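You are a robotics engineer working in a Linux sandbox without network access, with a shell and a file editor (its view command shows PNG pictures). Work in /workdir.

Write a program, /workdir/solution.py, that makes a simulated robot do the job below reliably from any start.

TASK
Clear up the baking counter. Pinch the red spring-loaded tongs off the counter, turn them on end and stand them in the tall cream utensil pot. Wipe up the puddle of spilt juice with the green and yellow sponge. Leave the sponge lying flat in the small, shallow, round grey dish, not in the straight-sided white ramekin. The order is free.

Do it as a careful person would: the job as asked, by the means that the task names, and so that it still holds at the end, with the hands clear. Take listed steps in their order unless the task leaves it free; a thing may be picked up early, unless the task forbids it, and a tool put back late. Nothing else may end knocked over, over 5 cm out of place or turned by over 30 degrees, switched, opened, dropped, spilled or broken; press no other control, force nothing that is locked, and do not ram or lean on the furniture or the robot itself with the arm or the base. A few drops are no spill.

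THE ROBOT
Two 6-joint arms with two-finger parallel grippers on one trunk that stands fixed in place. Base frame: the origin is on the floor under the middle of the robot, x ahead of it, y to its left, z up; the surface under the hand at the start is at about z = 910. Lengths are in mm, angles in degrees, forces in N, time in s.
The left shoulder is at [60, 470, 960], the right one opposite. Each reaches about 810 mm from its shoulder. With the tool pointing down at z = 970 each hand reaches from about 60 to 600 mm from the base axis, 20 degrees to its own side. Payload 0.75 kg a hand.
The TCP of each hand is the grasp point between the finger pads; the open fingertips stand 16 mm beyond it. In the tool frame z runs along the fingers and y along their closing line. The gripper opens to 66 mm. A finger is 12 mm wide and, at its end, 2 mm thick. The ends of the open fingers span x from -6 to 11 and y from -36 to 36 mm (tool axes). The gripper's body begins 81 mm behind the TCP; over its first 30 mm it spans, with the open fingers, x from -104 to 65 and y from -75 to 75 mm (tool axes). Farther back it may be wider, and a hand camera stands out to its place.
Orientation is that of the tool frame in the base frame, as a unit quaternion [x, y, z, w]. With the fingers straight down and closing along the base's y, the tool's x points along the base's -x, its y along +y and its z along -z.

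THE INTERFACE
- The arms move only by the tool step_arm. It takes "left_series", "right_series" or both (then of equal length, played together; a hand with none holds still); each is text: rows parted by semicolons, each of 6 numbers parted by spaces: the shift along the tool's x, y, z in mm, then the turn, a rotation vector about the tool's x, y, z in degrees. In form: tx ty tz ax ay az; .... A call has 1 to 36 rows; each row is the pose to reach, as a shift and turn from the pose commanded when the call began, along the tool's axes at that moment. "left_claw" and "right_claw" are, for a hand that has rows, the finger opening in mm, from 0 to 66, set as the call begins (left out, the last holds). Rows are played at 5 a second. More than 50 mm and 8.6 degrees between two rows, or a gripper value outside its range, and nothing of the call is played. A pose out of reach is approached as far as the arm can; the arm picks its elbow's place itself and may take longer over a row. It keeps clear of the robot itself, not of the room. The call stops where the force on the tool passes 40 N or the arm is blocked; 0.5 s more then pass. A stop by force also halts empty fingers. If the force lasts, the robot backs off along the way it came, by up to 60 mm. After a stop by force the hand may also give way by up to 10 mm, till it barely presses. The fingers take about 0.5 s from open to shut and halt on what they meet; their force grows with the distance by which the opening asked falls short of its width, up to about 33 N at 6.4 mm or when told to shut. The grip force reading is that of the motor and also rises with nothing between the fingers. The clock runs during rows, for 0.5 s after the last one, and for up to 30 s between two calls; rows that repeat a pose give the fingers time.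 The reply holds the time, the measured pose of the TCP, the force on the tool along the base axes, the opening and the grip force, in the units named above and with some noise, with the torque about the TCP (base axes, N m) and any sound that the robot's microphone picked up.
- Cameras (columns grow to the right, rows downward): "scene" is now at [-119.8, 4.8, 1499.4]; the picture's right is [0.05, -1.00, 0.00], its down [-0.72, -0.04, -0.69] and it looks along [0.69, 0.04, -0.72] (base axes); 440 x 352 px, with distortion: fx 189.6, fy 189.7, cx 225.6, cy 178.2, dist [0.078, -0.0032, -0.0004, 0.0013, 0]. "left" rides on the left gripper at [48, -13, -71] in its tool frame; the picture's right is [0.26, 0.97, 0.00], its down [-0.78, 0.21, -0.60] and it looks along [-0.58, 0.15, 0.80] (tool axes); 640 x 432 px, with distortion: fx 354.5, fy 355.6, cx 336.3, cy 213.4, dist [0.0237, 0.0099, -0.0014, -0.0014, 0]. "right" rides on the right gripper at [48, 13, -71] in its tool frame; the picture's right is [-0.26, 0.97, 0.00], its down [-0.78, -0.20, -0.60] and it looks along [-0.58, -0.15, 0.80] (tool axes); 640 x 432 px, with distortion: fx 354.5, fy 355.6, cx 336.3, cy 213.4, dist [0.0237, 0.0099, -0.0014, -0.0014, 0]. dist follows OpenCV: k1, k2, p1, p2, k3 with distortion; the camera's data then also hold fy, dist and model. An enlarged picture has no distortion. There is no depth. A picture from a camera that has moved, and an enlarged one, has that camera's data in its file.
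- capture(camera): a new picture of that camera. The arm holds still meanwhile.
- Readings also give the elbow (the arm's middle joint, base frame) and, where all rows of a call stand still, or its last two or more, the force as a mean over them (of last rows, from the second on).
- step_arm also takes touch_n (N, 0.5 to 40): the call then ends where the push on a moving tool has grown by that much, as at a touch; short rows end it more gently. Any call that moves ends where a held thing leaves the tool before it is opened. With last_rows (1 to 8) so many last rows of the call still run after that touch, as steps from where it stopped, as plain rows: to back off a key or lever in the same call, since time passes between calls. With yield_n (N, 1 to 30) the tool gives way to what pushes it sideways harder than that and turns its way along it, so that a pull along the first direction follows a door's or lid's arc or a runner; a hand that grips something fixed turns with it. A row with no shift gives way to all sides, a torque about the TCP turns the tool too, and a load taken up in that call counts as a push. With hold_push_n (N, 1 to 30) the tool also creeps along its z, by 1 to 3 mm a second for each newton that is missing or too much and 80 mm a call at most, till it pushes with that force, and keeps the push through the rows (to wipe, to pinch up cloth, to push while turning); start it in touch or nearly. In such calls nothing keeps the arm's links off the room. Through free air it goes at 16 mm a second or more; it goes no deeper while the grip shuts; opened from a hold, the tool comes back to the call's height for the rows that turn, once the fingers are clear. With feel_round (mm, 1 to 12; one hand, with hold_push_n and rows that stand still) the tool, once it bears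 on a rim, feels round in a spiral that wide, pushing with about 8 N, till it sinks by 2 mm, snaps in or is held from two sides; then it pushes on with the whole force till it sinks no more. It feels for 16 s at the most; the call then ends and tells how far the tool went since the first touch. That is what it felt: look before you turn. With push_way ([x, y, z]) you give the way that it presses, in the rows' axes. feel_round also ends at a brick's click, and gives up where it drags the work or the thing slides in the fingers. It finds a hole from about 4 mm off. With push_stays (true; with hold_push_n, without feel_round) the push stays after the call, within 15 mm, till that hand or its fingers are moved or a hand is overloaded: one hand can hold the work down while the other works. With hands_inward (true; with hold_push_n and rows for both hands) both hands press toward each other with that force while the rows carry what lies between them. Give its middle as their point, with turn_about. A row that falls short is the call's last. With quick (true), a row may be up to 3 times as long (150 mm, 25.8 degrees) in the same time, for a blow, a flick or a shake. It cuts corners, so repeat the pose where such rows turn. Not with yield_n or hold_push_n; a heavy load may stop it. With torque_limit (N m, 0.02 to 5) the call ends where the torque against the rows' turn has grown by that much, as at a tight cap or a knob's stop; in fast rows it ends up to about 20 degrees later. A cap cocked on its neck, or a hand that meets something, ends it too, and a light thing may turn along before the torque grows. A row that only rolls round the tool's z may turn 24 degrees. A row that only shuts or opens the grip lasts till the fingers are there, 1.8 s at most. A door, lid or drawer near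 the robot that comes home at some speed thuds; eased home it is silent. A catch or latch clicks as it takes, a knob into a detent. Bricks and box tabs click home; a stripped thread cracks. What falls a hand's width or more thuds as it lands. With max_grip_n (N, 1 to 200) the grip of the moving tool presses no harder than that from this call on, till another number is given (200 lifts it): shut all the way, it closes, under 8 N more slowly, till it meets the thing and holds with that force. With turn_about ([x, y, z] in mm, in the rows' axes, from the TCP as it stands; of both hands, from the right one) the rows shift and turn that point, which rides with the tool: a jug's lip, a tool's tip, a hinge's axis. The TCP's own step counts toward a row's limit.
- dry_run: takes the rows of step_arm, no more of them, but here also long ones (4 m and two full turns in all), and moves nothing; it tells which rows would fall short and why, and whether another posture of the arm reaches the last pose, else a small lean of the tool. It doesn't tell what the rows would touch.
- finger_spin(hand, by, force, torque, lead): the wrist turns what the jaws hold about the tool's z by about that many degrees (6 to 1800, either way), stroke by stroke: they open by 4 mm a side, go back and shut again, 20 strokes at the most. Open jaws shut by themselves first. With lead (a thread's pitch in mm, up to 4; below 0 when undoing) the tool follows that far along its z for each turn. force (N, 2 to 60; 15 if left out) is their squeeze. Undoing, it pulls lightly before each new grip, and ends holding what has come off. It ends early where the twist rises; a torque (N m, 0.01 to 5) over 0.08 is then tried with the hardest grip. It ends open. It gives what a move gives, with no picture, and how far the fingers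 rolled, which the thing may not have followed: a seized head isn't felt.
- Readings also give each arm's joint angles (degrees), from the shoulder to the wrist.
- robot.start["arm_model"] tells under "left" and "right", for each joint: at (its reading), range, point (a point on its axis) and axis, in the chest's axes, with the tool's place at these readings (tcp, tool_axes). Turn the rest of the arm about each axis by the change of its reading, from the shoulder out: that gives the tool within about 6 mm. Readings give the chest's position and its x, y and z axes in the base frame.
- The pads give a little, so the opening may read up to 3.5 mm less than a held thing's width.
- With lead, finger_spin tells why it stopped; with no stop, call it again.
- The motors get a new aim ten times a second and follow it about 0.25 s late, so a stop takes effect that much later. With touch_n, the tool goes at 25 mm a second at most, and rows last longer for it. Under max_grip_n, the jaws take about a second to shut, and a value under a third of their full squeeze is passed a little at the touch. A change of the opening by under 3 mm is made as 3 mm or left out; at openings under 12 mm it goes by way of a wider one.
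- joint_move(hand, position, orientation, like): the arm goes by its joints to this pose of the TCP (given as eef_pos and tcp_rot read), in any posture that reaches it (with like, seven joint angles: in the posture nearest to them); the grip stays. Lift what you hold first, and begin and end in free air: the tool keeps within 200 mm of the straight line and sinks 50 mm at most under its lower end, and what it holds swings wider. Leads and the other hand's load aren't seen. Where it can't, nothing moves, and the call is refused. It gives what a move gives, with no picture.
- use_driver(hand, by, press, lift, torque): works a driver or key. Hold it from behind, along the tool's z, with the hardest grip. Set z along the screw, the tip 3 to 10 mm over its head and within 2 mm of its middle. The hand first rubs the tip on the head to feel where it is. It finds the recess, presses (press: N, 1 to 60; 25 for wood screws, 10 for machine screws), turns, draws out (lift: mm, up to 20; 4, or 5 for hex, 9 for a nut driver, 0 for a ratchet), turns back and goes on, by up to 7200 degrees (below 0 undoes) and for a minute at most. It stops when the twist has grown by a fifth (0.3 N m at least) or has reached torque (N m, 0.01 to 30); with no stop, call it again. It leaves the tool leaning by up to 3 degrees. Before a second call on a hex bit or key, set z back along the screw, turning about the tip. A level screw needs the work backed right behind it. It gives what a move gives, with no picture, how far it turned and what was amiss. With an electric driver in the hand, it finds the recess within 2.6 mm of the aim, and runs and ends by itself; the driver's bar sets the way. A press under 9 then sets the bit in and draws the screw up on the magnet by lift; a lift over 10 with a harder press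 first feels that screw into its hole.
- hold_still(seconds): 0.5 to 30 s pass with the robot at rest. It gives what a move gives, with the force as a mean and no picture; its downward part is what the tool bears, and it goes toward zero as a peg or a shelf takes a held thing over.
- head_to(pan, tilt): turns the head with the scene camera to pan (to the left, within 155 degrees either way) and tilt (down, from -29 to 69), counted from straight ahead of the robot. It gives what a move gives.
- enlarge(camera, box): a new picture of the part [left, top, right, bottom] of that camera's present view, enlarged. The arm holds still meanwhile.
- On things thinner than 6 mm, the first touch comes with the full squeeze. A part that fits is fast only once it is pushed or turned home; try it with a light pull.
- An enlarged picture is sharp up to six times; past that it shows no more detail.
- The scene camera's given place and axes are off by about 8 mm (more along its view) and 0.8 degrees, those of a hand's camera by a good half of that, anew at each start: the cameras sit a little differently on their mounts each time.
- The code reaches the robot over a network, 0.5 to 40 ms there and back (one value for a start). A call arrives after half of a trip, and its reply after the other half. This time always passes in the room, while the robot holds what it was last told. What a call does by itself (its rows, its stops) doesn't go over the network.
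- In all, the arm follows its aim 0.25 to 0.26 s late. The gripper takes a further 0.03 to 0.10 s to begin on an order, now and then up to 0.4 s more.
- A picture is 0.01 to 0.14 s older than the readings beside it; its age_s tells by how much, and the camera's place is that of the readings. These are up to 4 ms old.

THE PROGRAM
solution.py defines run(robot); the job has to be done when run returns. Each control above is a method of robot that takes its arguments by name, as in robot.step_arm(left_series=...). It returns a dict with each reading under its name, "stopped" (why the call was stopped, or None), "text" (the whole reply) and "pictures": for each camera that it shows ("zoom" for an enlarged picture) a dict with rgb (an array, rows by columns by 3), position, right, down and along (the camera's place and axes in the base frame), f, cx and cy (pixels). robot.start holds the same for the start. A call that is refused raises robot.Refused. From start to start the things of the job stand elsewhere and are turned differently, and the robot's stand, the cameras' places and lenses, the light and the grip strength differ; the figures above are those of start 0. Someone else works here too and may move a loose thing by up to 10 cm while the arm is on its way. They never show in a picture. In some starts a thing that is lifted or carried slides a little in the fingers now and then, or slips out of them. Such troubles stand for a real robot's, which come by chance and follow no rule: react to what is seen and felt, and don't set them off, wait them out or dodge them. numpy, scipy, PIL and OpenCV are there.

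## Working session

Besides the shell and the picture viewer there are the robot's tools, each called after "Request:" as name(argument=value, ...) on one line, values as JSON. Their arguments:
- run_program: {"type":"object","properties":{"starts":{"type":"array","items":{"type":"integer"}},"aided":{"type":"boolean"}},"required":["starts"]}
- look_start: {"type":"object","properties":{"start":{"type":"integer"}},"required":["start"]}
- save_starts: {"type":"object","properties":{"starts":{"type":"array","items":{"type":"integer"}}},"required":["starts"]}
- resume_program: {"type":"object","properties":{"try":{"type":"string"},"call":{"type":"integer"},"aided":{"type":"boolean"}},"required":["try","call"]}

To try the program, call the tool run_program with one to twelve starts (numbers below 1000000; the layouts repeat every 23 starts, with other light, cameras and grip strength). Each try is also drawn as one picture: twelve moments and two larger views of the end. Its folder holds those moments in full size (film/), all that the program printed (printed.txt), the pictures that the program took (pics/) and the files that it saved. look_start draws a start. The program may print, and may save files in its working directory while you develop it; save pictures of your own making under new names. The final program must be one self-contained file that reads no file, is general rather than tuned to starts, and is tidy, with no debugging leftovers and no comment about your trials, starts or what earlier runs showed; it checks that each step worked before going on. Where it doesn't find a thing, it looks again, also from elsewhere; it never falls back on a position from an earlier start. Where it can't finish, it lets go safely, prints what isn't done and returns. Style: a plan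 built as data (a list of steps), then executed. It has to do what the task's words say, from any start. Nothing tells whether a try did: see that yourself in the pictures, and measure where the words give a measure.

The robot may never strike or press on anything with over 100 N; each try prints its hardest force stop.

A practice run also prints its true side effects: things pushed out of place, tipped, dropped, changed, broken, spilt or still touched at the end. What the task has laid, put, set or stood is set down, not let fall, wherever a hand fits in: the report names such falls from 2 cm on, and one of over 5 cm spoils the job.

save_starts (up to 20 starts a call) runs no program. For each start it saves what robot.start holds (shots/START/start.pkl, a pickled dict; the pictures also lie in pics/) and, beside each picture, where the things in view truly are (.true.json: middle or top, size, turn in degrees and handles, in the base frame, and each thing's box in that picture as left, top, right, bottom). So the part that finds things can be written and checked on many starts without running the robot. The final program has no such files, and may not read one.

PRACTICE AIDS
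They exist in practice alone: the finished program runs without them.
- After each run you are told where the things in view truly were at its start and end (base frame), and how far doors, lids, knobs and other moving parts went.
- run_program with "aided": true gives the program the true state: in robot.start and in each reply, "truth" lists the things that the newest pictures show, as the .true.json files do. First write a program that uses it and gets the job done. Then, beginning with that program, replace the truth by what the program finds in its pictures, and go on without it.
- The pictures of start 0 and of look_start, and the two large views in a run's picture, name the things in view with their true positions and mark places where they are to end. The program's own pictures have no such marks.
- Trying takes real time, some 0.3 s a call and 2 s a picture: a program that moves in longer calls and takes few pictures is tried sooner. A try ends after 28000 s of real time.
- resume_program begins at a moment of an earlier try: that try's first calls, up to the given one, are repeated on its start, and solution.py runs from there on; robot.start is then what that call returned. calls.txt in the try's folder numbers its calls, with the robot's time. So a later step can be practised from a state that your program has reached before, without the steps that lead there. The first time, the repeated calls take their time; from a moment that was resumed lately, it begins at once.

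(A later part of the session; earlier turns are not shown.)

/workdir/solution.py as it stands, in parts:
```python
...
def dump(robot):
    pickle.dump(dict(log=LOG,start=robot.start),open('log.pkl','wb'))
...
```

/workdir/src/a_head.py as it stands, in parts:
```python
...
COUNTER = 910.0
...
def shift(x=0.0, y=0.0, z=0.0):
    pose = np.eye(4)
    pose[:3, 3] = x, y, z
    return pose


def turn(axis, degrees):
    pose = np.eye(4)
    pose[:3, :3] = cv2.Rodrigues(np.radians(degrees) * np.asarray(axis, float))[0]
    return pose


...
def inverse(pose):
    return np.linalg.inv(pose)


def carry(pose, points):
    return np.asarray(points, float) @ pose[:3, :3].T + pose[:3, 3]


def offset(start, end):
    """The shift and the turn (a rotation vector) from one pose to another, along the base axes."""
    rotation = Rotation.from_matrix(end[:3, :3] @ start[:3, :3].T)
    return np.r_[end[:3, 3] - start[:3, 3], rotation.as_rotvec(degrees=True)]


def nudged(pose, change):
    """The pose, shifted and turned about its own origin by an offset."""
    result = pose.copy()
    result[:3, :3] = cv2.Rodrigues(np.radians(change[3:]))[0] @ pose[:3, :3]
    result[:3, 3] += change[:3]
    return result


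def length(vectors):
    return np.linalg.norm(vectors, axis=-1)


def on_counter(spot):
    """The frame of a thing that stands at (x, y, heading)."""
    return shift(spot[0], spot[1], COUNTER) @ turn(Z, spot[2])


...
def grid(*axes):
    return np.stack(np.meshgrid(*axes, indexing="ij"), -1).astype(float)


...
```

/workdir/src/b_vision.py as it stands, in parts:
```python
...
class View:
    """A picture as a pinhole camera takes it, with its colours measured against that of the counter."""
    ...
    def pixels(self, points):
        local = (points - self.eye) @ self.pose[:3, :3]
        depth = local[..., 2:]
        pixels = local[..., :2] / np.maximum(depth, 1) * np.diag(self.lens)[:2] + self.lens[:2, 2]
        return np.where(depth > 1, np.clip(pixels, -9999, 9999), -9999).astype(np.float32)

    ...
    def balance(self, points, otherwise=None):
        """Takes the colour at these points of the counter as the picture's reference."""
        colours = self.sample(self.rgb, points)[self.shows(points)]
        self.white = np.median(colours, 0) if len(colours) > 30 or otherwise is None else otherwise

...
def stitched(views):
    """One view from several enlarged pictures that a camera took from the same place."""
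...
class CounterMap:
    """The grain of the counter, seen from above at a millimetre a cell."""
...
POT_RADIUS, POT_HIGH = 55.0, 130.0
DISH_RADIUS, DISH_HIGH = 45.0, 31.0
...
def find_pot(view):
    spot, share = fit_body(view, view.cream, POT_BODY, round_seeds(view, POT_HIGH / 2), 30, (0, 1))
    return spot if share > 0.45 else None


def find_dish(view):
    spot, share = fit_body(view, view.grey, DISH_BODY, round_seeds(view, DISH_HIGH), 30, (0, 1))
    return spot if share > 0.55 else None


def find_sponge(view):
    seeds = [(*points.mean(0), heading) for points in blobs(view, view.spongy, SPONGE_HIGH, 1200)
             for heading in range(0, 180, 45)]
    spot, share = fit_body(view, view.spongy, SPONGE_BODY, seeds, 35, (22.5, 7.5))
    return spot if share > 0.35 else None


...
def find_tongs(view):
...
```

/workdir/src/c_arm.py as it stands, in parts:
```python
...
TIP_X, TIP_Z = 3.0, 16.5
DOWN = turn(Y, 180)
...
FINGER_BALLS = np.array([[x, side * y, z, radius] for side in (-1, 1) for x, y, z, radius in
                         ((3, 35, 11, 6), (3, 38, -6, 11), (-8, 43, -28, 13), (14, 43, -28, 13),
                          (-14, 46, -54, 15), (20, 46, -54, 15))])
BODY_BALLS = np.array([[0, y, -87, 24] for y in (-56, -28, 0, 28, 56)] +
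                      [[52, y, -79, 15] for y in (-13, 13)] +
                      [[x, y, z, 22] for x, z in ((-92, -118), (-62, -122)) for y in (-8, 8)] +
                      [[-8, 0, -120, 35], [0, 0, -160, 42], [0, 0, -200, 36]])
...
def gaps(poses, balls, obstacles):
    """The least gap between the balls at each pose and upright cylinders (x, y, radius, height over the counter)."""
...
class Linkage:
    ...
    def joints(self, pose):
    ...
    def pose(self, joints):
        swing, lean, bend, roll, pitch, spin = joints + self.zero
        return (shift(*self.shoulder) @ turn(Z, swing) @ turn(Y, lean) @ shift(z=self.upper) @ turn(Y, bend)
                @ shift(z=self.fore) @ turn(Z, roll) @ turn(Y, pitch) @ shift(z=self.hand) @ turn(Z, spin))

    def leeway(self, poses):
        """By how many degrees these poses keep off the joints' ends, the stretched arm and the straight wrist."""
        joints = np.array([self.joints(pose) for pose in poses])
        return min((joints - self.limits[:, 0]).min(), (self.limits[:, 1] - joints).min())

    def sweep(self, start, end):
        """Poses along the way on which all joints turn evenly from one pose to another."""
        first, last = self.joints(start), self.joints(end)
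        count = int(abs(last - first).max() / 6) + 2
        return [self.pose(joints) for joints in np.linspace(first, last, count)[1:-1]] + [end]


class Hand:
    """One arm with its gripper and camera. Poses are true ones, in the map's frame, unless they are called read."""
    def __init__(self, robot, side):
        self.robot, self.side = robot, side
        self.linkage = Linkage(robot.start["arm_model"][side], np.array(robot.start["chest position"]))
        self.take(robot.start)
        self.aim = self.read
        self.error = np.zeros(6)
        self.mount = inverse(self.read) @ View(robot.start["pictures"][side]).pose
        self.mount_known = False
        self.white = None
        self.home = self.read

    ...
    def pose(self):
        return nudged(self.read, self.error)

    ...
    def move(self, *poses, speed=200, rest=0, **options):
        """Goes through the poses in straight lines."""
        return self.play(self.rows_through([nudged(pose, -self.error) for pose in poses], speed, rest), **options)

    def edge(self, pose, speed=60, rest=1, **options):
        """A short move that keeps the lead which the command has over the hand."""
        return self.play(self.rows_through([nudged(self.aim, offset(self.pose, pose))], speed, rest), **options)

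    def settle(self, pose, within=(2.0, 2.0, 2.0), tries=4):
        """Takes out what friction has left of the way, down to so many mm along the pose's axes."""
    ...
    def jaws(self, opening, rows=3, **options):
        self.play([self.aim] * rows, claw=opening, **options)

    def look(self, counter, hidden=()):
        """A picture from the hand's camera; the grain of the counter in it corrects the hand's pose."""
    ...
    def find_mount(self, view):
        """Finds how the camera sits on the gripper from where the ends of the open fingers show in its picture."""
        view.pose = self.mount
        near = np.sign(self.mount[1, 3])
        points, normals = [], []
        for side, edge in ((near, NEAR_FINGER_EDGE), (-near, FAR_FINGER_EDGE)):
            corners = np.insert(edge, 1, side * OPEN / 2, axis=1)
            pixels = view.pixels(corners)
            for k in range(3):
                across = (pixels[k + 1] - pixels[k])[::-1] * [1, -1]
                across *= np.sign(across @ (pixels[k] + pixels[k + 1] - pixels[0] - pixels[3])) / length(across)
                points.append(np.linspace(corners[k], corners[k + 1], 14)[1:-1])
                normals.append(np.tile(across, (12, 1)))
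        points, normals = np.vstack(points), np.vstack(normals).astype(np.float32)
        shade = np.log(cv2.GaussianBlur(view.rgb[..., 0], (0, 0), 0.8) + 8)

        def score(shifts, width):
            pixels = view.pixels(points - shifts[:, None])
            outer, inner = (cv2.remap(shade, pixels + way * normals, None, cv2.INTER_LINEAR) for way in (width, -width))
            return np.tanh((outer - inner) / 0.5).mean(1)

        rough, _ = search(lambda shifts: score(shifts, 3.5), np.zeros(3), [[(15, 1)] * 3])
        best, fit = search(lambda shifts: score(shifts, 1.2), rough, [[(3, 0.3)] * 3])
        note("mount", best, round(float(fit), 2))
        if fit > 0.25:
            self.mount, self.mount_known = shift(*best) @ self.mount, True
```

```bash
cd /workdir; sed -i 's/\[\[(15, 1)\] \* 3\]/[[(20, 1), (15, 1), (20, 1)]]/' src/c_arm.py
cat > src/z_dev.py <<'E'


# ---- development hooks
import pickle
np.set_printoptions(suppress=True, linewidth=250, precision=1)
def note(*a): print(*a)
class Tap:
    def __init__(s, robot): s.r = robot; s.start = robot.start; s.Refused = robot.Refused; s.log = []; s.n = 0; s.last = {}
    def __getattr__(s, name):
        def call(**kw):
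            rep = getattr(s.r, name)(**kw); s.n += 1
            s.log.append((name, kw, rep))
            if "sound" in rep["text"] or "heard" in rep["text"]: print("   #%d" % s.n, [l for l in rep["text"].split("\n") if "sound" in l or "heard" in l])
            if rep.get("pictures"):
                for t in rep.get("truth", []):
                    if t["name"] in ("tongs", "sponge", "soap dish", "utensil pot"):
                        key = (t["centre"], t.get("yaw"), t.get("tilt"), t.get("top_z"), t.get("foot_top_z"))
                        if s.last.get(t["name"]) != key: print("   #%d truth" % s.n, t["name"], *key)
                        s.last[t["name"]] = key
            return rep
        return call
_run = run
def run(robot):
    tap = Tap(robot)
    try: _run(tap)
    finally:
        pickle.dump(dict(start=robot.start, log=tap.log), open("log.pkl", "wb"))
        print("\n" * 3 + "." * 1500)
E
cat > src/d_job.py <<'E'


# ---------------------------------------------------------------- the job

TOP = (0, 0, 9999, 0)


def raised(pose, height):
    return shift(z=height) @ pose


def line(start, end):
    step = offset(start, end)
    count = int(max(length(step[:3]) / 20, length(step[3:]) / 6)) + 1
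    return [nudged(start, step * share) for share in np.linspace(0, 1, count + 1)[1:]]


class Job:
    def __init__(self, robot):
        self.robot = robot
        self.hands = {side: Hand(robot, side) for side in ("left", "right")}
        self.head = None

    def aim_head(self, pan, tilt):
        self.robot.head_to(pan=pan, tilt=tilt)
        self.head = View(self.robot.capture(camera="scene")["pictures"]["scene"])

    def zoom(self, point, span):
        """An enlarged picture from the head, about so many mm wide at that point."""
        size = np.array(self.head.seen.shape[::-1])
        half = max(self.head.lens[0, 0] * span / 2 / ((point - self.head.eye) @ self.head.pose[:3, 2]), size[0] / 12) * size / size[0]
        middle = np.clip(self.head.pixels(np.asarray(point, float)), half, size - half)
        box = [int(value) for value in (*(middle - half), *(middle + half))]
        view = View(self.robot.enlarge(camera="scene", box=box)["pictures"]["zoom"])
        view.white = self.white
        return view

    def survey(self):
        self.white = None
        self.aim_head(0, 48)
        view = stitched([self.zoom(np.array([400, y, COUNTER]), 480) for y in (430, 145, -145, -430)])
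        view.balance(grid(np.arange(300, 550, 10), np.arange(-400, 400, 10), [COUNTER])[:, :, 0])
        self.white = view.white
        self.counter = CounterMap(view)
        self.pot, self.dish, self.sponge, self.tongs = find_pot(view), find_dish(view), find_sponge(view), find_tongs(view)
        note("survey", self.pot, self.dish, self.sponge, self.tongs)
        return view

    def obstacles(self):
        return [(*self.pot[:2], POT_RADIUS, POT_HIGH), (*self.dish[:2], DISH_RADIUS, DISH_HIGH)]

    def room(self, poses):
        return min(gaps(poses, BODY_BALLS, self.obstacles() + [TOP]), gaps(poses, FINGER_BALLS, self.obstacles()))

    def travel(self, hand, goal, **options):
        best = None
        for up, over in product((0, 50, 120), (0, 50, 120)):
            first, last = raised(hand.pose, up), raised(goal, over)
            way = line(hand.pose, first) + hand.linkage.sweep(first, last) + line(last, goal)
            score = min(self.room(way), gaps(way, FINGER_BALLS, [(0, 0, 9999, 30)]), 45) + 10 * min(hand.linkage.leeway(way) - 2, 0) - (up + over) / 30
            if best is None or score > best[0]:
                best = score, way, up, over
        note("travel", best[0], best[2:])
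        return hand.move(*best[1], **options)


def sponge_grip(flip, lean, height=24.0):
    return shift(z=height) @ turn(Z, flip) @ DOWN @ turn(Y, lean) @ shift(x=-TIP_X)


def plan_sponge_grip(job, hand):
    def rating(grip):
        grasp = on_counter(job.sponge) @ grip
        way = [grasp, grasp @ shift(z=-45), grasp @ shift(z=-90)]
        return min(job.room(way), 35) + 3 * min(hand.linkage.leeway(way), 20) - 0.5 * np.degrees(np.arccos(-grip[2, 2])) + 8 * np.sign(grip[2, 0] + 1e-6)
    options = [(flip, lean) for flip in (0, 180) for lean in range(-35, 36, 5)]
    best = max(options, key=lambda o: rating(sponge_grip(*o)))
    grasp = on_counter(job.sponge) @ sponge_grip(*best)
    note("grip", best, rating(sponge_grip(*best)), job.room([grasp]), hand.linkage.joints(grasp))
    return sponge_grip(*best)


def nearest_heading(spot, before):
    return np.r_[spot[:2], before[2] + (spot[2] - before[2] + 90) % 180 - 90]


def run(robot):
    job = Job(robot)
    job.survey()
    hand = job.hands["right"]
    grip = plan_sponge_grip(job, hand)
    job.travel(hand, on_counter(job.sponge) @ grip @ shift(z=-90))
    for back in (50, 32, 32):
        view = hand.look(job.counter)
        spot = find_sponge(view)
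        note("sponge", spot, "in tool", carry(inverse(hand.pose), [*spot[:2], COUNTER + 32]))
        job.sponge = nearest_heading(spot, job.sponge)
        hand.settle(on_counter(job.sponge) @ grip @ shift(z=-back), within=(3, 0.6, 2), tries=6)
    hand.look(job.counter)
    for back in (22, 12, 0):
        hand.edge(on_counter(job.sponge) @ grip @ shift(z=-back), speed=30)
        hand.look(job.counter)
    job.zoom(hand.pose[:3, 3], 200)
    for w in (62, 58, 54, 50):
        hand.jaws(w)
        note(robot.log[-1][2]["right_grip_force"])
    hand.look(job.counter)
    hand.edge(raised(hand.pose, 50))
    hand.look(job.counter)
    job.zoom(hand.pose[:3, 3], 200)
E
cat > dev/build.sh <<'E'
#!/bin/bash
cd /workdir; cat src/a_head.py src/b_vision.py src/c_arm.py src/d_job.py src/z_dev.py > solution.py; python3 -m py_compile solution.py
E
chmod +x dev/build.sh; dev/build.sh
```

```text
(no output)
```

Request:
run_program(starts=[0], aided=true)

```text
start 0: the program crashed; ended at 1 s after 6 calls; force stops 0; side effects: cubby sponge was laid on the spill, not wiped over it; picture: runs/008_start0/film.png
truly, at the start (base frame, mm): tongs middle [341.0, 340.0, 925.0], turned 94.0 degrees; utensil pot middle [405.0, 77.0, 975.0], turned 98.0 degrees; sponge middle [500.0, -120.0, 926.0]; soap dish middle [331.0, -250.0, 926.0], turned -28.0 degrees; egg steamer lid middle [476.0, -630.0, 1024.0], turned to -0.0 degrees (shut 0.0, open 95.0); egg steamer switch middle [377.0, -618.0, 937.0], turned to 0.0 degrees (shut 0.0, open 16.0); egg steamer middle [481.0, -630.0, 949.0], turned -90.0 degrees; orange half middle [625.0, -425.0, 931.0], turned -90.0 degrees; stand mixer beater middle [710.0, 450.0, 1041.0], turned to 0.0 degrees (shut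 0.0, open 180.0); mixer bowl middle [710.0, 432.0, 1026.0], turned -90.0 degrees; orange half middle [645.0, -345.0, 931.0], turned -90.0 degrees; flat plate middle [655.0, -390.0, 912.0], turned -90.0 degrees; juice glass middle [680.0, -560.0, 953.0], turned -90.0 degrees
truly, at the end (base frame, mm): tongs middle [341.0, 340.0, 925.0], turned 94.0 degrees; utensil pot middle [405.0, 77.0, 975.0], turned 98.0 degrees; sponge middle [500.0, -120.0, 926.0]; soap dish middle [331.0, -250.0, 926.0], turned -28.0 degrees; egg steamer lid middle [476.0, -630.0, 1024.0], turned to -0.0 degrees (shut 0.0, open 95.0); egg steamer switch middle [377.0, -618.0, 937.0], turned to 0.0 degrees (shut 0.0, open 16.0); egg steamer middle [481.0, -630.0, 949.0], turned -90.0 degrees; orange half middle [625.0, -425.0, 931.0], turned -90.0 degrees; stand mixer beater middle [710.0, 450.0, 1041.0], turned to 0.0 degrees (shut 0.0, open 180.0); mixer bowl middle [710.0, 432.0, 1026.0], turned -90.0 degrees; orange half middle [645.0, -345.0, 931.0], turned -90.0 degrees; flat plate middle [655.0, -390.0, 912.0], turned -90.0 degrees; juice glass middle [680.0, -560.0, 953.0], turned -90.0 degrees
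truly, parts that move: egg steamer lid turns from 0 (shut) to 95 (open) degrees: -0 at the start, -0 to -0 on the way, -0 at the end; egg steamer switch turns from 0 (shut) to 16 (open) degrees: 0 at the start, 0 to 0 on the way, 0 at the end; stand mixer beater turns from 0 (shut) to 180 (open) degrees: 0 at the start, 0 to 0 on the way, 0 at the end
....................................................................................................................................................................................................................................................................................................................................................................................................................................................................................................................................................................................................................................................................................................................................................................................................................................................................................................................................................................................................................................................................................................................................................................................................................................................................................................................................................................................
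Traceback (most recent call last):
  File "solution.py", line 749, in run
    try: _run(tap)
         ~~~~^^^^^
  File "solution.py", line 705, in run
    grip = plan_sponge_grip(job, hand)
  File "solution.py", line 691, in plan_sponge_grip
    best = max(options, key=lambda o: rating(sponge_grip(*o)))
  File "solution.py", line 691, in <lambda>
    best = max(options, key=lambda o: rating(sponge_grip(*o)))
                                      ~~~~~~^^^^^^^^^^^^^^^^^
  File "solution.py", line 689, in rating
    return min(job.room(way), 35) + 3 * min(hand.linkage.leeway(way), 20) - 0.5 * np.degrees(np.arccos(-grip[2, 2])) + 8 * np.sign(grip[2, 0] + 1e-6)
               ~~~~~~~~^^^^^
  File "solution.py", line 667, in room
    return min(gaps(poses, BODY_BALLS, self.obstacles() + [TOP]), gaps(poses, FINGER_BALLS, self.obstacles()))
ValueError: The truth value of an array with more than one element is ambiguous. Use a.any() or a.all()
```

```bash
cd /workdir && ls && ls dev runs && wc -l src/*.py && cat dev/build.sh && cat src/a_head.py src/z_dev.py
```

```text
__pycache__
dev
pics
runs
shots
solution.py
src
start0
view
dev:
base0.py
build.sh
col.py
fing0.py
fing1.py
geo.py
maps.py
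mont.py
reg0.py
reg1.py
shape.py
summ.py
tdet.py
tips.pkl
tmount.py

runs:
002_start1
004_start0
005_start0
006_start10
007_start0
007_start1
007_start10
007_start11
007_start2
007_start3
007_start4
007_start5
007_start6
007_start7
007_start8
007_start9
008_start0
  111 src/a_head.py
  300 src/b_vision.py
  203 src/c_arm.py
  110 src/d_job.py
   28 src/z_dev.py
  752 total
#!/bin/bash
cd /workdir; cat src/a_head.py src/b_vision.py src/c_arm.py src/d_job.py src/z_dev.py > solution.py; python3 -m py_compile solution.py
"""Clears up the baking counter: wipes up the juice, lays the sponge in the dish, stands the tongs in the pot.

The head camera maps the counter. The grain of the counter in that map tells where a hand's camera truly is, and the
fingertips in its picture tell how it sits on the gripper. All places are in the map's frame, in mm and degrees.
"""
from dataclasses import dataclass
from functools import cached_property
from itertools import product
from typing import Callable

import cv2
import numpy as np
from scipy import ndimage
from scipy.optimize import least_squares
from scipy.spatial.transform import Rotation

COUNTER = 910.0
WORK_X, WORK_Y = (170, 660), (-580, 620)
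X, Y, Z = np.eye(3)


class Trouble(Exception):
    """A step did not work."""


# ---------------------------------------------------------------- geometry

def shift(x=0.0, y=0.0, z=0.0):
    pose = np.eye(4)
    pose[:3, 3] = x, y, z
    return pose


def turn(axis, degrees):
    pose = np.eye(4)
    pose[:3, :3] = cv2.Rodrigues(np.radians(degrees) * np.asarray(axis, float))[0]
    return pose


def frame(position, rotation):
    pose = shift(*position)
    pose[:3, :3] = rotation.as_matrix()
    return pose


def inverse(pose):
    return np.linalg.inv(pose)


def carry(pose, points):
    return np.asarray(points, float) @ pose[:3, :3].T + pose[:3, 3]


def offset(start, end):
    """The shift and the turn (a rotation vector) from one pose to another, along the base axes."""
    rotation = Rotation.from_matrix(end[:3, :3] @ start[:3, :3].T)
    return np.r_[end[:3, 3] - start[:3, 3], rotation.as_rotvec(degrees=True)]


def nudged(pose, change):
    """The pose, shifted and turned about its own origin by an offset."""
    result = pose.copy()
    result[:3, :3] = cv2.Rodrigues(np.radians(change[3:]))[0] @ pose[:3, :3]
    result[:3, 3] += change[:3]
    return result


def length(vectors):
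    return np.linalg.norm(vectors, axis=-1)


def on_counter(spot):
    """The frame of a thing that stands at (x, y, heading)."""
    return shift(spot[0], spot[1], COUNTER) @ turn(Z, spot[2])


def placed(spots, points):
    """A thing's points in the base frame, for each of many spots."""
    spots = np.atleast_2d(spots)
    cos, sin = np.cos(np.radians(spots[:, 2:])), np.sin(np.radians(spots[:, 2:]))
    x, y, z = points.T
    return np.stack([spots[:, :1] + cos * x - sin * y, spots[:, 1:2] + sin * x + cos * y, COUNTER + z + 0 * cos], -1)


def grid(*axes):
    return np.stack(np.meshgrid(*axes, indexing="ij"), -1).astype(float)


def search(score, start, stages):
    """Coarse-to-fine grid search; a stage is (reach, step) for each parameter. Gives the best and its score."""
    best = np.asarray(start, float)
    for stage in stages:
        trials = best + grid(*[np.arange(-reach, reach + step / 2, step) for reach, step in stage]).reshape(-1, len(best))
        scores = np.concatenate([score(part) for part in np.array_split(trials, len(trials) // 4000 + 1)])
        best = trials[scores.argmax()]
    return best, scores.max()


def ramp(values, low, high):
    return np.clip((values - low) / (high - low), 0, 1)


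def ring(radius, height, count=40):
    angles = np.linspace(0, 2 * np.pi, count, endpoint=False)
    return np.c_[radius * np.cos(angles), radius * np.sin(angles), np.full(count, height)]


def slab(long, wide, heights, corner):
    """Points round a box with rounded upright edges."""
    rims = np.vstack([ring(corner, height, 16) @ turn(Z, 11.25)[:3, :3] for height in heights])
    return rims + np.sign(rims) * [long / 2 - corner, wide / 2 - corner, 0]


# ---- development hooks
import pickle
np.set_printoptions(suppress=True, linewidth=250, precision=1)
def note(*a): print(*a)
class Tap:
    def __init__(s, robot): s.r = robot; s.start = robot.start; s.Refused = robot.Refused; s.log = []; s.n = 0; s.last = {}
    def __getattr__(s, name):
        def call(**kw):
            rep = getattr(s.r, name)(**kw); s.n += 1
            s.log.append((name, kw, rep))
            if "sound" in rep["text"] or "heard" in rep["text"]: print("   #%d" % s.n, [l for l in rep["text"].split("\n") if "sound" in l or "heard" in l])
            if rep.get("pictures"):
                for t in rep.get("truth", []):
                    if t["name"] in ("tongs", "sponge", "soap dish", "utensil pot"):
                        key = (t["centre"], t.get("yaw"), t.get("tilt"), t.get("top_z"), t.get("foot_top_z"))
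                        if s.last.get(t["name"]) != key: print("   #%d truth" % s.n, t["name"], *key)
                        s.last[t["name"]] = key
            return rep
        return call
_run = run
def run(robot):
    tap = Tap(robot)
    try: _run(tap)
    finally:
        pickle.dump(dict(start=robot.start, log=tap.log), open("log.pkl", "wb"))
        print("\n" * 3 + "." * 1500)
```

```bash
cd /workdir && cat src/b_vision.py
```

```text
# ---------------------------------------------------------------- pictures

class View:
    """A picture as a pinhole camera takes it, with its colours measured against that of the counter."""

    def __init__(self, picture):
        axes = np.column_stack([picture[name] for name in ("right", "down", "along")])
        self.pose = frame(picture["position"], Rotation.from_matrix(axes))
        self.lens = np.array([[picture["f"], 0, picture["cx"]],
                              [0, picture.get("fy", picture["f"]), picture["cy"]], [0, 0, 1.0]])
        self.rgb = np.ascontiguousarray(picture["rgb"], np.float32)
        self.seen = np.ones(self.rgb.shape[:2], np.float32)
        if "dist" in picture:
            bend = np.asarray(picture["dist"], float)
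            self.rgb, self.seen = cv2.undistort(self.rgb, self.lens, bend), cv2.undistort(self.seen, self.lens, bend)
        self.white = None

    @property
    def eye(self):
        return self.pose[:3, 3]

    def pixels(self, points):
        local = (points - self.eye) @ self.pose[:3, :3]
        depth = local[..., 2:]
        pixels = local[..., :2] / np.maximum(depth, 1) * np.diag(self.lens)[:2] + self.lens[:2, 2]
        return np.where(depth > 1, np.clip(pixels, -9999, 9999), -9999).astype(np.float32)

    def rays(self, pixels):
        local = (np.asarray(pixels, float) - self.lens[:2, 2]) / np.diag(self.lens)[:2]
        return local @ self.pose[:3, :2].T + self.pose[:3, 2]

    def on_level(self, pixels, height):
        """Where the pixels' rays meet the level that high over the counter."""
        rays = self.rays(pixels)
        return self.eye + rays * (COUNTER + height - self.eye[2]) / np.minimum(rays[..., 2:], -1e-3)

    def sample(self, layer, points):
        """A layer of the picture at a two-dimensional array of points; zero outside the picture."""
        return cv2.remap(layer, self.pixels(points), None, cv2.INTER_LINEAR)

    def shows(self, points):
        return self.sample(self.seen, points) > 0.99

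    def hide(self, points, spare=4):
        """Takes the silhouette of a convex body out of what the picture shows."""
        pixels = self.pixels(points)
        pixels = pixels[pixels[:, 0] > -9999].astype(np.int32)
        if len(pixels):
            hull = cv2.convexHull(pixels)
            cv2.fillConvexPoly(self.seen, hull, 0)
            cv2.polylines(self.seen, [hull], True, 0, 2 * spare)

    def balance(self, points, otherwise=None):
        """Takes the colour at these points of the counter as the picture's reference."""
        colours = self.sample(self.rgb, points)[self.shows(points)]
        self.white = np.median(colours, 0) if len(colours) > 30 or otherwise is None else otherwise

    @cached_property
    def tones(self):
        """Redness, yellowness and brightness, all zero on the bare counter."""
        logs = np.log((cv2.GaussianBlur(self.rgb, (0, 0), 0.7) + 4) / (self.white + 4)).astype(np.float32)
        return logs[..., 0] - logs[..., 1], logs[..., 1] - logs[..., 2], logs.mean(2)

    @cached_property
    def red(self):
        redness, yellowness, _ = self.tones
        return np.minimum(ramp(redness, 0.15, 0.4), ramp(redness - yellowness, 0.25, 0.55)) * self.seen

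    @cached_property
    def spongy(self):
        redness, yellowness, _ = self.tones
        return np.minimum(ramp(-redness, 0.04, 0.22), ramp(yellowness - redness, 0.22, 0.48))

    @cached_property
    def grey(self):
        redness, yellowness, brightness = self.tones
        return (-redness - yellowness) / 0.25 * ramp(brightness, -0.6, -0.2) * (1 - self.spongy)

    @cached_property
    def cream(self):
        redness, _, brightness = self.tones
        return (np.maximum(brightness, 0) / 0.9 - redness / 0.4) * (1 - self.spongy)


def stitched(views):
    """One view from several enlarged pictures that a camera took from the same place."""
    focus = max(view.lens[0, 0] for view in views)
    corners = np.vstack([(np.array([[0, 0], view.seen.shape[::-1]]) - view.lens[:2, 2]) * focus / view.lens[0, 0]
                         for view in views])
    low, size = corners.min(0), np.ptp(corners, axis=0).astype(int)
    whole = View(dict(zip(("right", "down", "along"), views[0].pose[:3, :3].T), position=views[0].eye, f=focus,
                      cx=-low[0], cy=-low[1], rgb=np.zeros((size[1], size[0], 3))))
    whole.seen[:] = 0
    for view in views:
        warp = whole.lens @ inverse(view.lens)
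        part = cv2.warpPerspective(view.seen, warp, tuple(size)) > 0.99
        whole.rgb[part] = cv2.warpPerspective(view.rgb, warp, tuple(size), flags=cv2.INTER_CUBIC)[part].clip(0)
        whole.seen[part] = 1
    return whole


class CounterMap:
    """The grain of the counter, seen from above at a millimetre a cell."""

    cells = grid(np.arange(*WORK_X), np.arange(*WORK_Y), [COUNTER])[:, :, 0]

    def __init__(self, view):
        self.grain, self.bare = self.grain_in(view, self.cells)

    @staticmethod
    def grain_in(view, cells):
        redness, yellowness, brightness = (cv2.blur(view.sample(tone, cells), (3, 3)) for tone in view.tones)
        shown = view.shows(cells)
        bare = (abs(redness) < 0.17) & (abs(yellowness) < 0.2) & (brightness > -0.8) & (brightness < 0.55)
        bare = cv2.morphologyEx(bare.astype(np.uint8), cv2.MORPH_CLOSE, np.ones((5, 5), np.uint8)) & shown
        bare = cv2.erode(bare, np.ones((7, 7), np.uint8)).astype(np.float32)
        shade = np.log(view.sample(view.rgb, cells).sum(2) + 12) * bare
        fine, coarse = (cv2.GaussianBlur(shade, (0, 0), blur) / (cv2.GaussianBlur(bare, (0, 0), blur) + 1e-4)
                        for blur in (1.2, 7))
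        return np.clip(fine - coarse, -0.15, 0.15) * bare, bare

    def bare_points(self):
        return self.cells[::10, ::10][self.bare[::10, ::10] > 0][None]

    def matches(self, view, half, reach):
        """Pairs of counter points: where the view puts a patch of grain, and where the map has it."""
        grain, bare = self.grain_in(view, self.cells)
        full = cv2.blur(bare, (2 * half, 2 * half))[half:-half:half, half:-half:half] > 0.65
        pairs = []
        for row, column in (np.argwhere(full) + 1) * half:
            top, left = max(row - half - reach, 0), max(column - half - reach, 0)
            window = self.grain[top:row + half + reach, left:column + half + reach]
            patch = grain[row - half:row + half, column - half:column + half]
            fit = cv2.matchTemplate(window, patch, cv2.TM_CCOEFF_NORMED)
            i, j = np.unravel_index(fit.argmax(), fit.shape)
            if fit[i, j] > 0.4 and 0 < i < fit.shape[0] - 1 and 0 < j < fit.shape[1] - 1:
                peak = [(a - c) / (2 * (a - 2 * b + c) - 1e-9) for a, b, c in (fit[i - 1:i + 2, j], fit[i, j - 1:j + 2])]
                moved = np.array([top + i + half - row, left + j + half - column]) + peak
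                pairs.append([self.cells[row, column], self.cells[row, column] + [*moved, 0]])
        return np.array(pairs).reshape(-1, 2, 3)

    def locate(self, view):
        """Corrects the view's pose by the grain that it shows. Tells whether that worked."""
        given, change = view.pose, np.zeros(6)
        for half, reach in ((22, 40), (16, 12), (14, 5)):
            pairs = self.matches(view, half, reach)
            if len(pairs) >= 8:
                flat = np.ascontiguousarray(pairs[..., :2].swapaxes(0, 1))
                pairs = pairs[cv2.estimateAffine2D(*flat, ransacReprojThreshold=4)[1].ravel() > 0]
            if len(pairs) < 8:
                view.pose = given
                return False
            pixels = view.pixels(pairs[:, 0])

            def misfit(trial):
                view.pose = nudged(given, trial)
                return np.r_[(view.on_level(pixels, 0) - pairs[:, 1])[:, :2].ravel(), trial / [8, 8, 8, 2, 2, 2]]

            change = least_squares(misfit, change, loss="soft_l1").x
            errors = length(misfit(change)[:-6].reshape(-1, 2))
        if np.sum(errors < 1.5) < 14 or length(change[:3]) > 50 or length(change[3:]) > 12:
            view.pose = given
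        return view.pose is not given


# ---------------------------------------------------------------- finding things

SPONGE_LONG, SPONGE_WIDE, SPONGE_HIGH = 95.0, 64.0, 32.0
POT_RADIUS, POT_HIGH = 55.0, 130.0
DISH_RADIUS, DISH_HIGH = 45.0, 31.0
TONGS_LONG, TONGS_HIGH = 264.0, 30.0

SPONGE_BODY = slab(SPONGE_LONG, SPONGE_WIDE, (2, SPONGE_HIGH), 7)
POT_BODY = np.vstack([ring(POT_RADIUS - 3, 2), ring(POT_RADIUS, POT_HIGH)])
DISH_BODY = np.vstack([ring(24, 0), ring(38, 13), ring(DISH_RADIUS, DISH_HIGH)])


def outline(view, body, spot, count=72):
    """Points along the silhouette of a convex body and level normals that point out of it, in the body's frame."""
    eye = carry(inverse(on_counter(spot)), view.eye)
    shadow = (eye + (body - eye) * eye[2] / np.maximum(eye[2] - body[:, 2:], 5))[:, :2].astype(np.float32)
    order = cv2.convexHull(shadow, returnPoints=False).ravel()
    order = np.r_[order, order[0]]
    sides = np.diff(shadow[order], axis=0)
    run = np.r_[0, np.cumsum(length(np.diff(body[order], axis=0)))]
    at = (np.arange(count) + 0.5) * run[-1] / count
    points = np.column_stack([np.interp(at, run, values) for values in body[order].T])
    along = sides[np.searchsorted(run, at) - 1]
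    return points, np.c_[along[:, 1], -along[:, 0], np.zeros(count)] / length(along)[:, None]


def contrast(view, layer, points, normals, width):
    """Scores spots by how much stronger the layer is just inside an outline than just outside it."""
    def score(spots):
        inner, outer = placed(spots, points - width * normals), placed(spots, points + width * normals)
        step = np.clip(view.sample(layer, inner) - view.sample(layer, outer), -1, 1)
        return np.mean(step * view.shows(inner) * view.shows(outer), 1)
    return score


def snap(view, layer, body, spot, reach):
    """Fits a body's outline to the nearest edges of a layer. Gives the spot and the share of the outline that fits."""
    points, normals = outline(view, body, spot)
    steps = np.linspace(-reach, reach, 33)
    probes = carry(on_counter(spot), points[:, None] + steps[:, None] * normals[:, None])
    fall = -ndimage.gaussian_filter1d(view.sample(layer, probes), 1.5, axis=1, order=1, mode="nearest")
    strongest = np.maximum(fall - 0.5 * fall.max(1, keepdims=True), 0)
    found = view.shows(probes).all(1) & (fall.max(1) * 32 / reach > 0.3)
    if found.sum() < 10:
        return spot, 0.0
    edges = (strongest @ steps)[found] / strongest.sum(1)[found]
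    points, normals = points[found], normals[found]
    lever = np.radians(points[:, 0] * normals[:, 1] - points[:, 1] * normals[:, 0])
    effect = np.c_[normals[:, :2], lever, np.ones(len(lever))]
    fit = least_squares(lambda x: np.r_[effect @ x - edges, x * [0.1, 0.1, 0.1, 1]], np.zeros(4), loss="soft_l1",
                        f_scale=0.5)
    share = np.sum(abs(fit.fun[:-4]) < 2) / len(found)
    return np.r_[carry(on_counter(spot), [*fit.x[:2], 0])[:2], spot[2] + fit.x[2]], share


def fit_body(view, layer, body, seeds, spread, headings):
    """The spot near one of the seeds where a body's silhouette shows best, and the share of it that shows."""
    coarse = [search(contrast(view, layer, *outline(view, body, seed, 40), 5), seed, [[(spread, 5), (spread, 5), headings]])
              for seed in seeds]
    fits = []
    for spot, _ in sorted(coarse, key=lambda found: -found[1])[:3]:
        for reach in (8, 5, 4):
            spot, share = snap(view, layer, body, spot, reach)
        fits.append((spot, share))
    return max(fits, key=lambda found: found[1], default=(None, 0.0))


def blobs(view, layer, height, least, join=1):
    """The patches of a layer over the work area, as points on a level; largest first."""
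    cells = grid(np.arange(WORK_X[0] - 60, WORK_X[1], 2), np.arange(*WORK_Y, 2), [COUNTER + height])[:, :, 0]
    mask = (view.sample(layer, cells) > 0.5) & view.shows(cells)
    labels, count = ndimage.label(cv2.dilate(mask.astype(np.uint8), np.ones((join, join), np.uint8)))
    areas = 4 * np.bincount(labels[mask], minlength=count + 1)
    return [cells[mask & (labels == label)][:, :2] for label in np.argsort(-areas)[:6] if areas[label] >= least]


def round_seeds(view, height):
    seeds = grid(np.arange(WORK_X[0] + 70, WORK_X[1], 60), np.arange(WORK_Y[0] + 50, WORK_Y[1], 60), [0]).reshape(-1, 3)
    return seeds[view.shows(placed(seeds, np.array([[0, 0, height]])))[:, 0]]


def find_pot(view):
    spot, share = fit_body(view, view.cream, POT_BODY, round_seeds(view, POT_HIGH / 2), 30, (0, 1))
    return spot if share > 0.45 else None


def find_dish(view):
    spot, share = fit_body(view, view.grey, DISH_BODY, round_seeds(view, DISH_HIGH), 30, (0, 1))
    return spot if share > 0.55 else None


def find_sponge(view):
    seeds = [(*points.mean(0), heading) for points in blobs(view, view.spongy, SPONGE_HIGH, 1200)
             for heading in range(0, 180, 45)]
    spot, share = fit_body(view, view.spongy, SPONGE_BODY, seeds, 35, (22.5, 7.5))
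    return spot if share > 0.35 else None


def tongs_arms(places, heights):
    """Points on both arms of the open tongs; their frame has its origin at the hinge and its x toward the tips."""
    return np.array([[s, side * (5.5 + 0.108 * s), z] for s in places for side in (-1, 1) for z in heights])


TONGS_RED = np.vstack([tongs_arms(np.r_[22:164:10, 214:262:7], (9, 15, 21)), ring(7, 29, 6), ring(6, 15, 6) - 13 * X])
TONGS_NOT_RED = np.vstack([tongs_arms([171, 180, 192, 202, 270, 276], (15,)), [[s, 0, 15] for s in range(150, 250, 20)]])


def find_tongs(view):
    red = cv2.GaussianBlur(view.red, (0, 0), 1.0)

    def score(spots):
        return view.sample(red, placed(spots, TONGS_RED)).mean(1) - 0.4 * view.sample(red, placed(spots, TONGS_NOT_RED)).mean(1)

    fits = []
    for points in blobs(view, red, TONGS_HIGH / 2, 300, join=30):
        middle = points.mean(0)
        axis = np.linalg.svd(points - middle, full_matrices=False)[2][0]
        for way in (axis, -axis):
            heading = np.degrees(np.arctan2(way[1], way[0]))

            def about_middle(trials):
                angles = np.radians(heading + trials[:, 2])
                ways = np.c_[np.cos(angles), np.sin(angles)]
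                return np.c_[middle + ways * trials[:, :1] + ways[:, ::-1] * [-1, 1] * trials[:, 1:2], np.degrees(angles)]

            best, fit = search(lambda trials: score(about_middle(trials)), [-125, 0, 0],
                               [[(80, 8), (24, 3), (12, 1.5)], [(8, 1), (3, 0.75), (1.5, 0.3)]])
            fits.append((about_middle(best[None])[0], fit))
    spot, fit = max(fits, key=lambda found: found[1], default=(None, 0.0))
    if fit < 0.3:
        return None
    shown = view.shows(placed(spot, TONGS_RED)).mean()
    return spot if fit > 0.55 * shown else None
```

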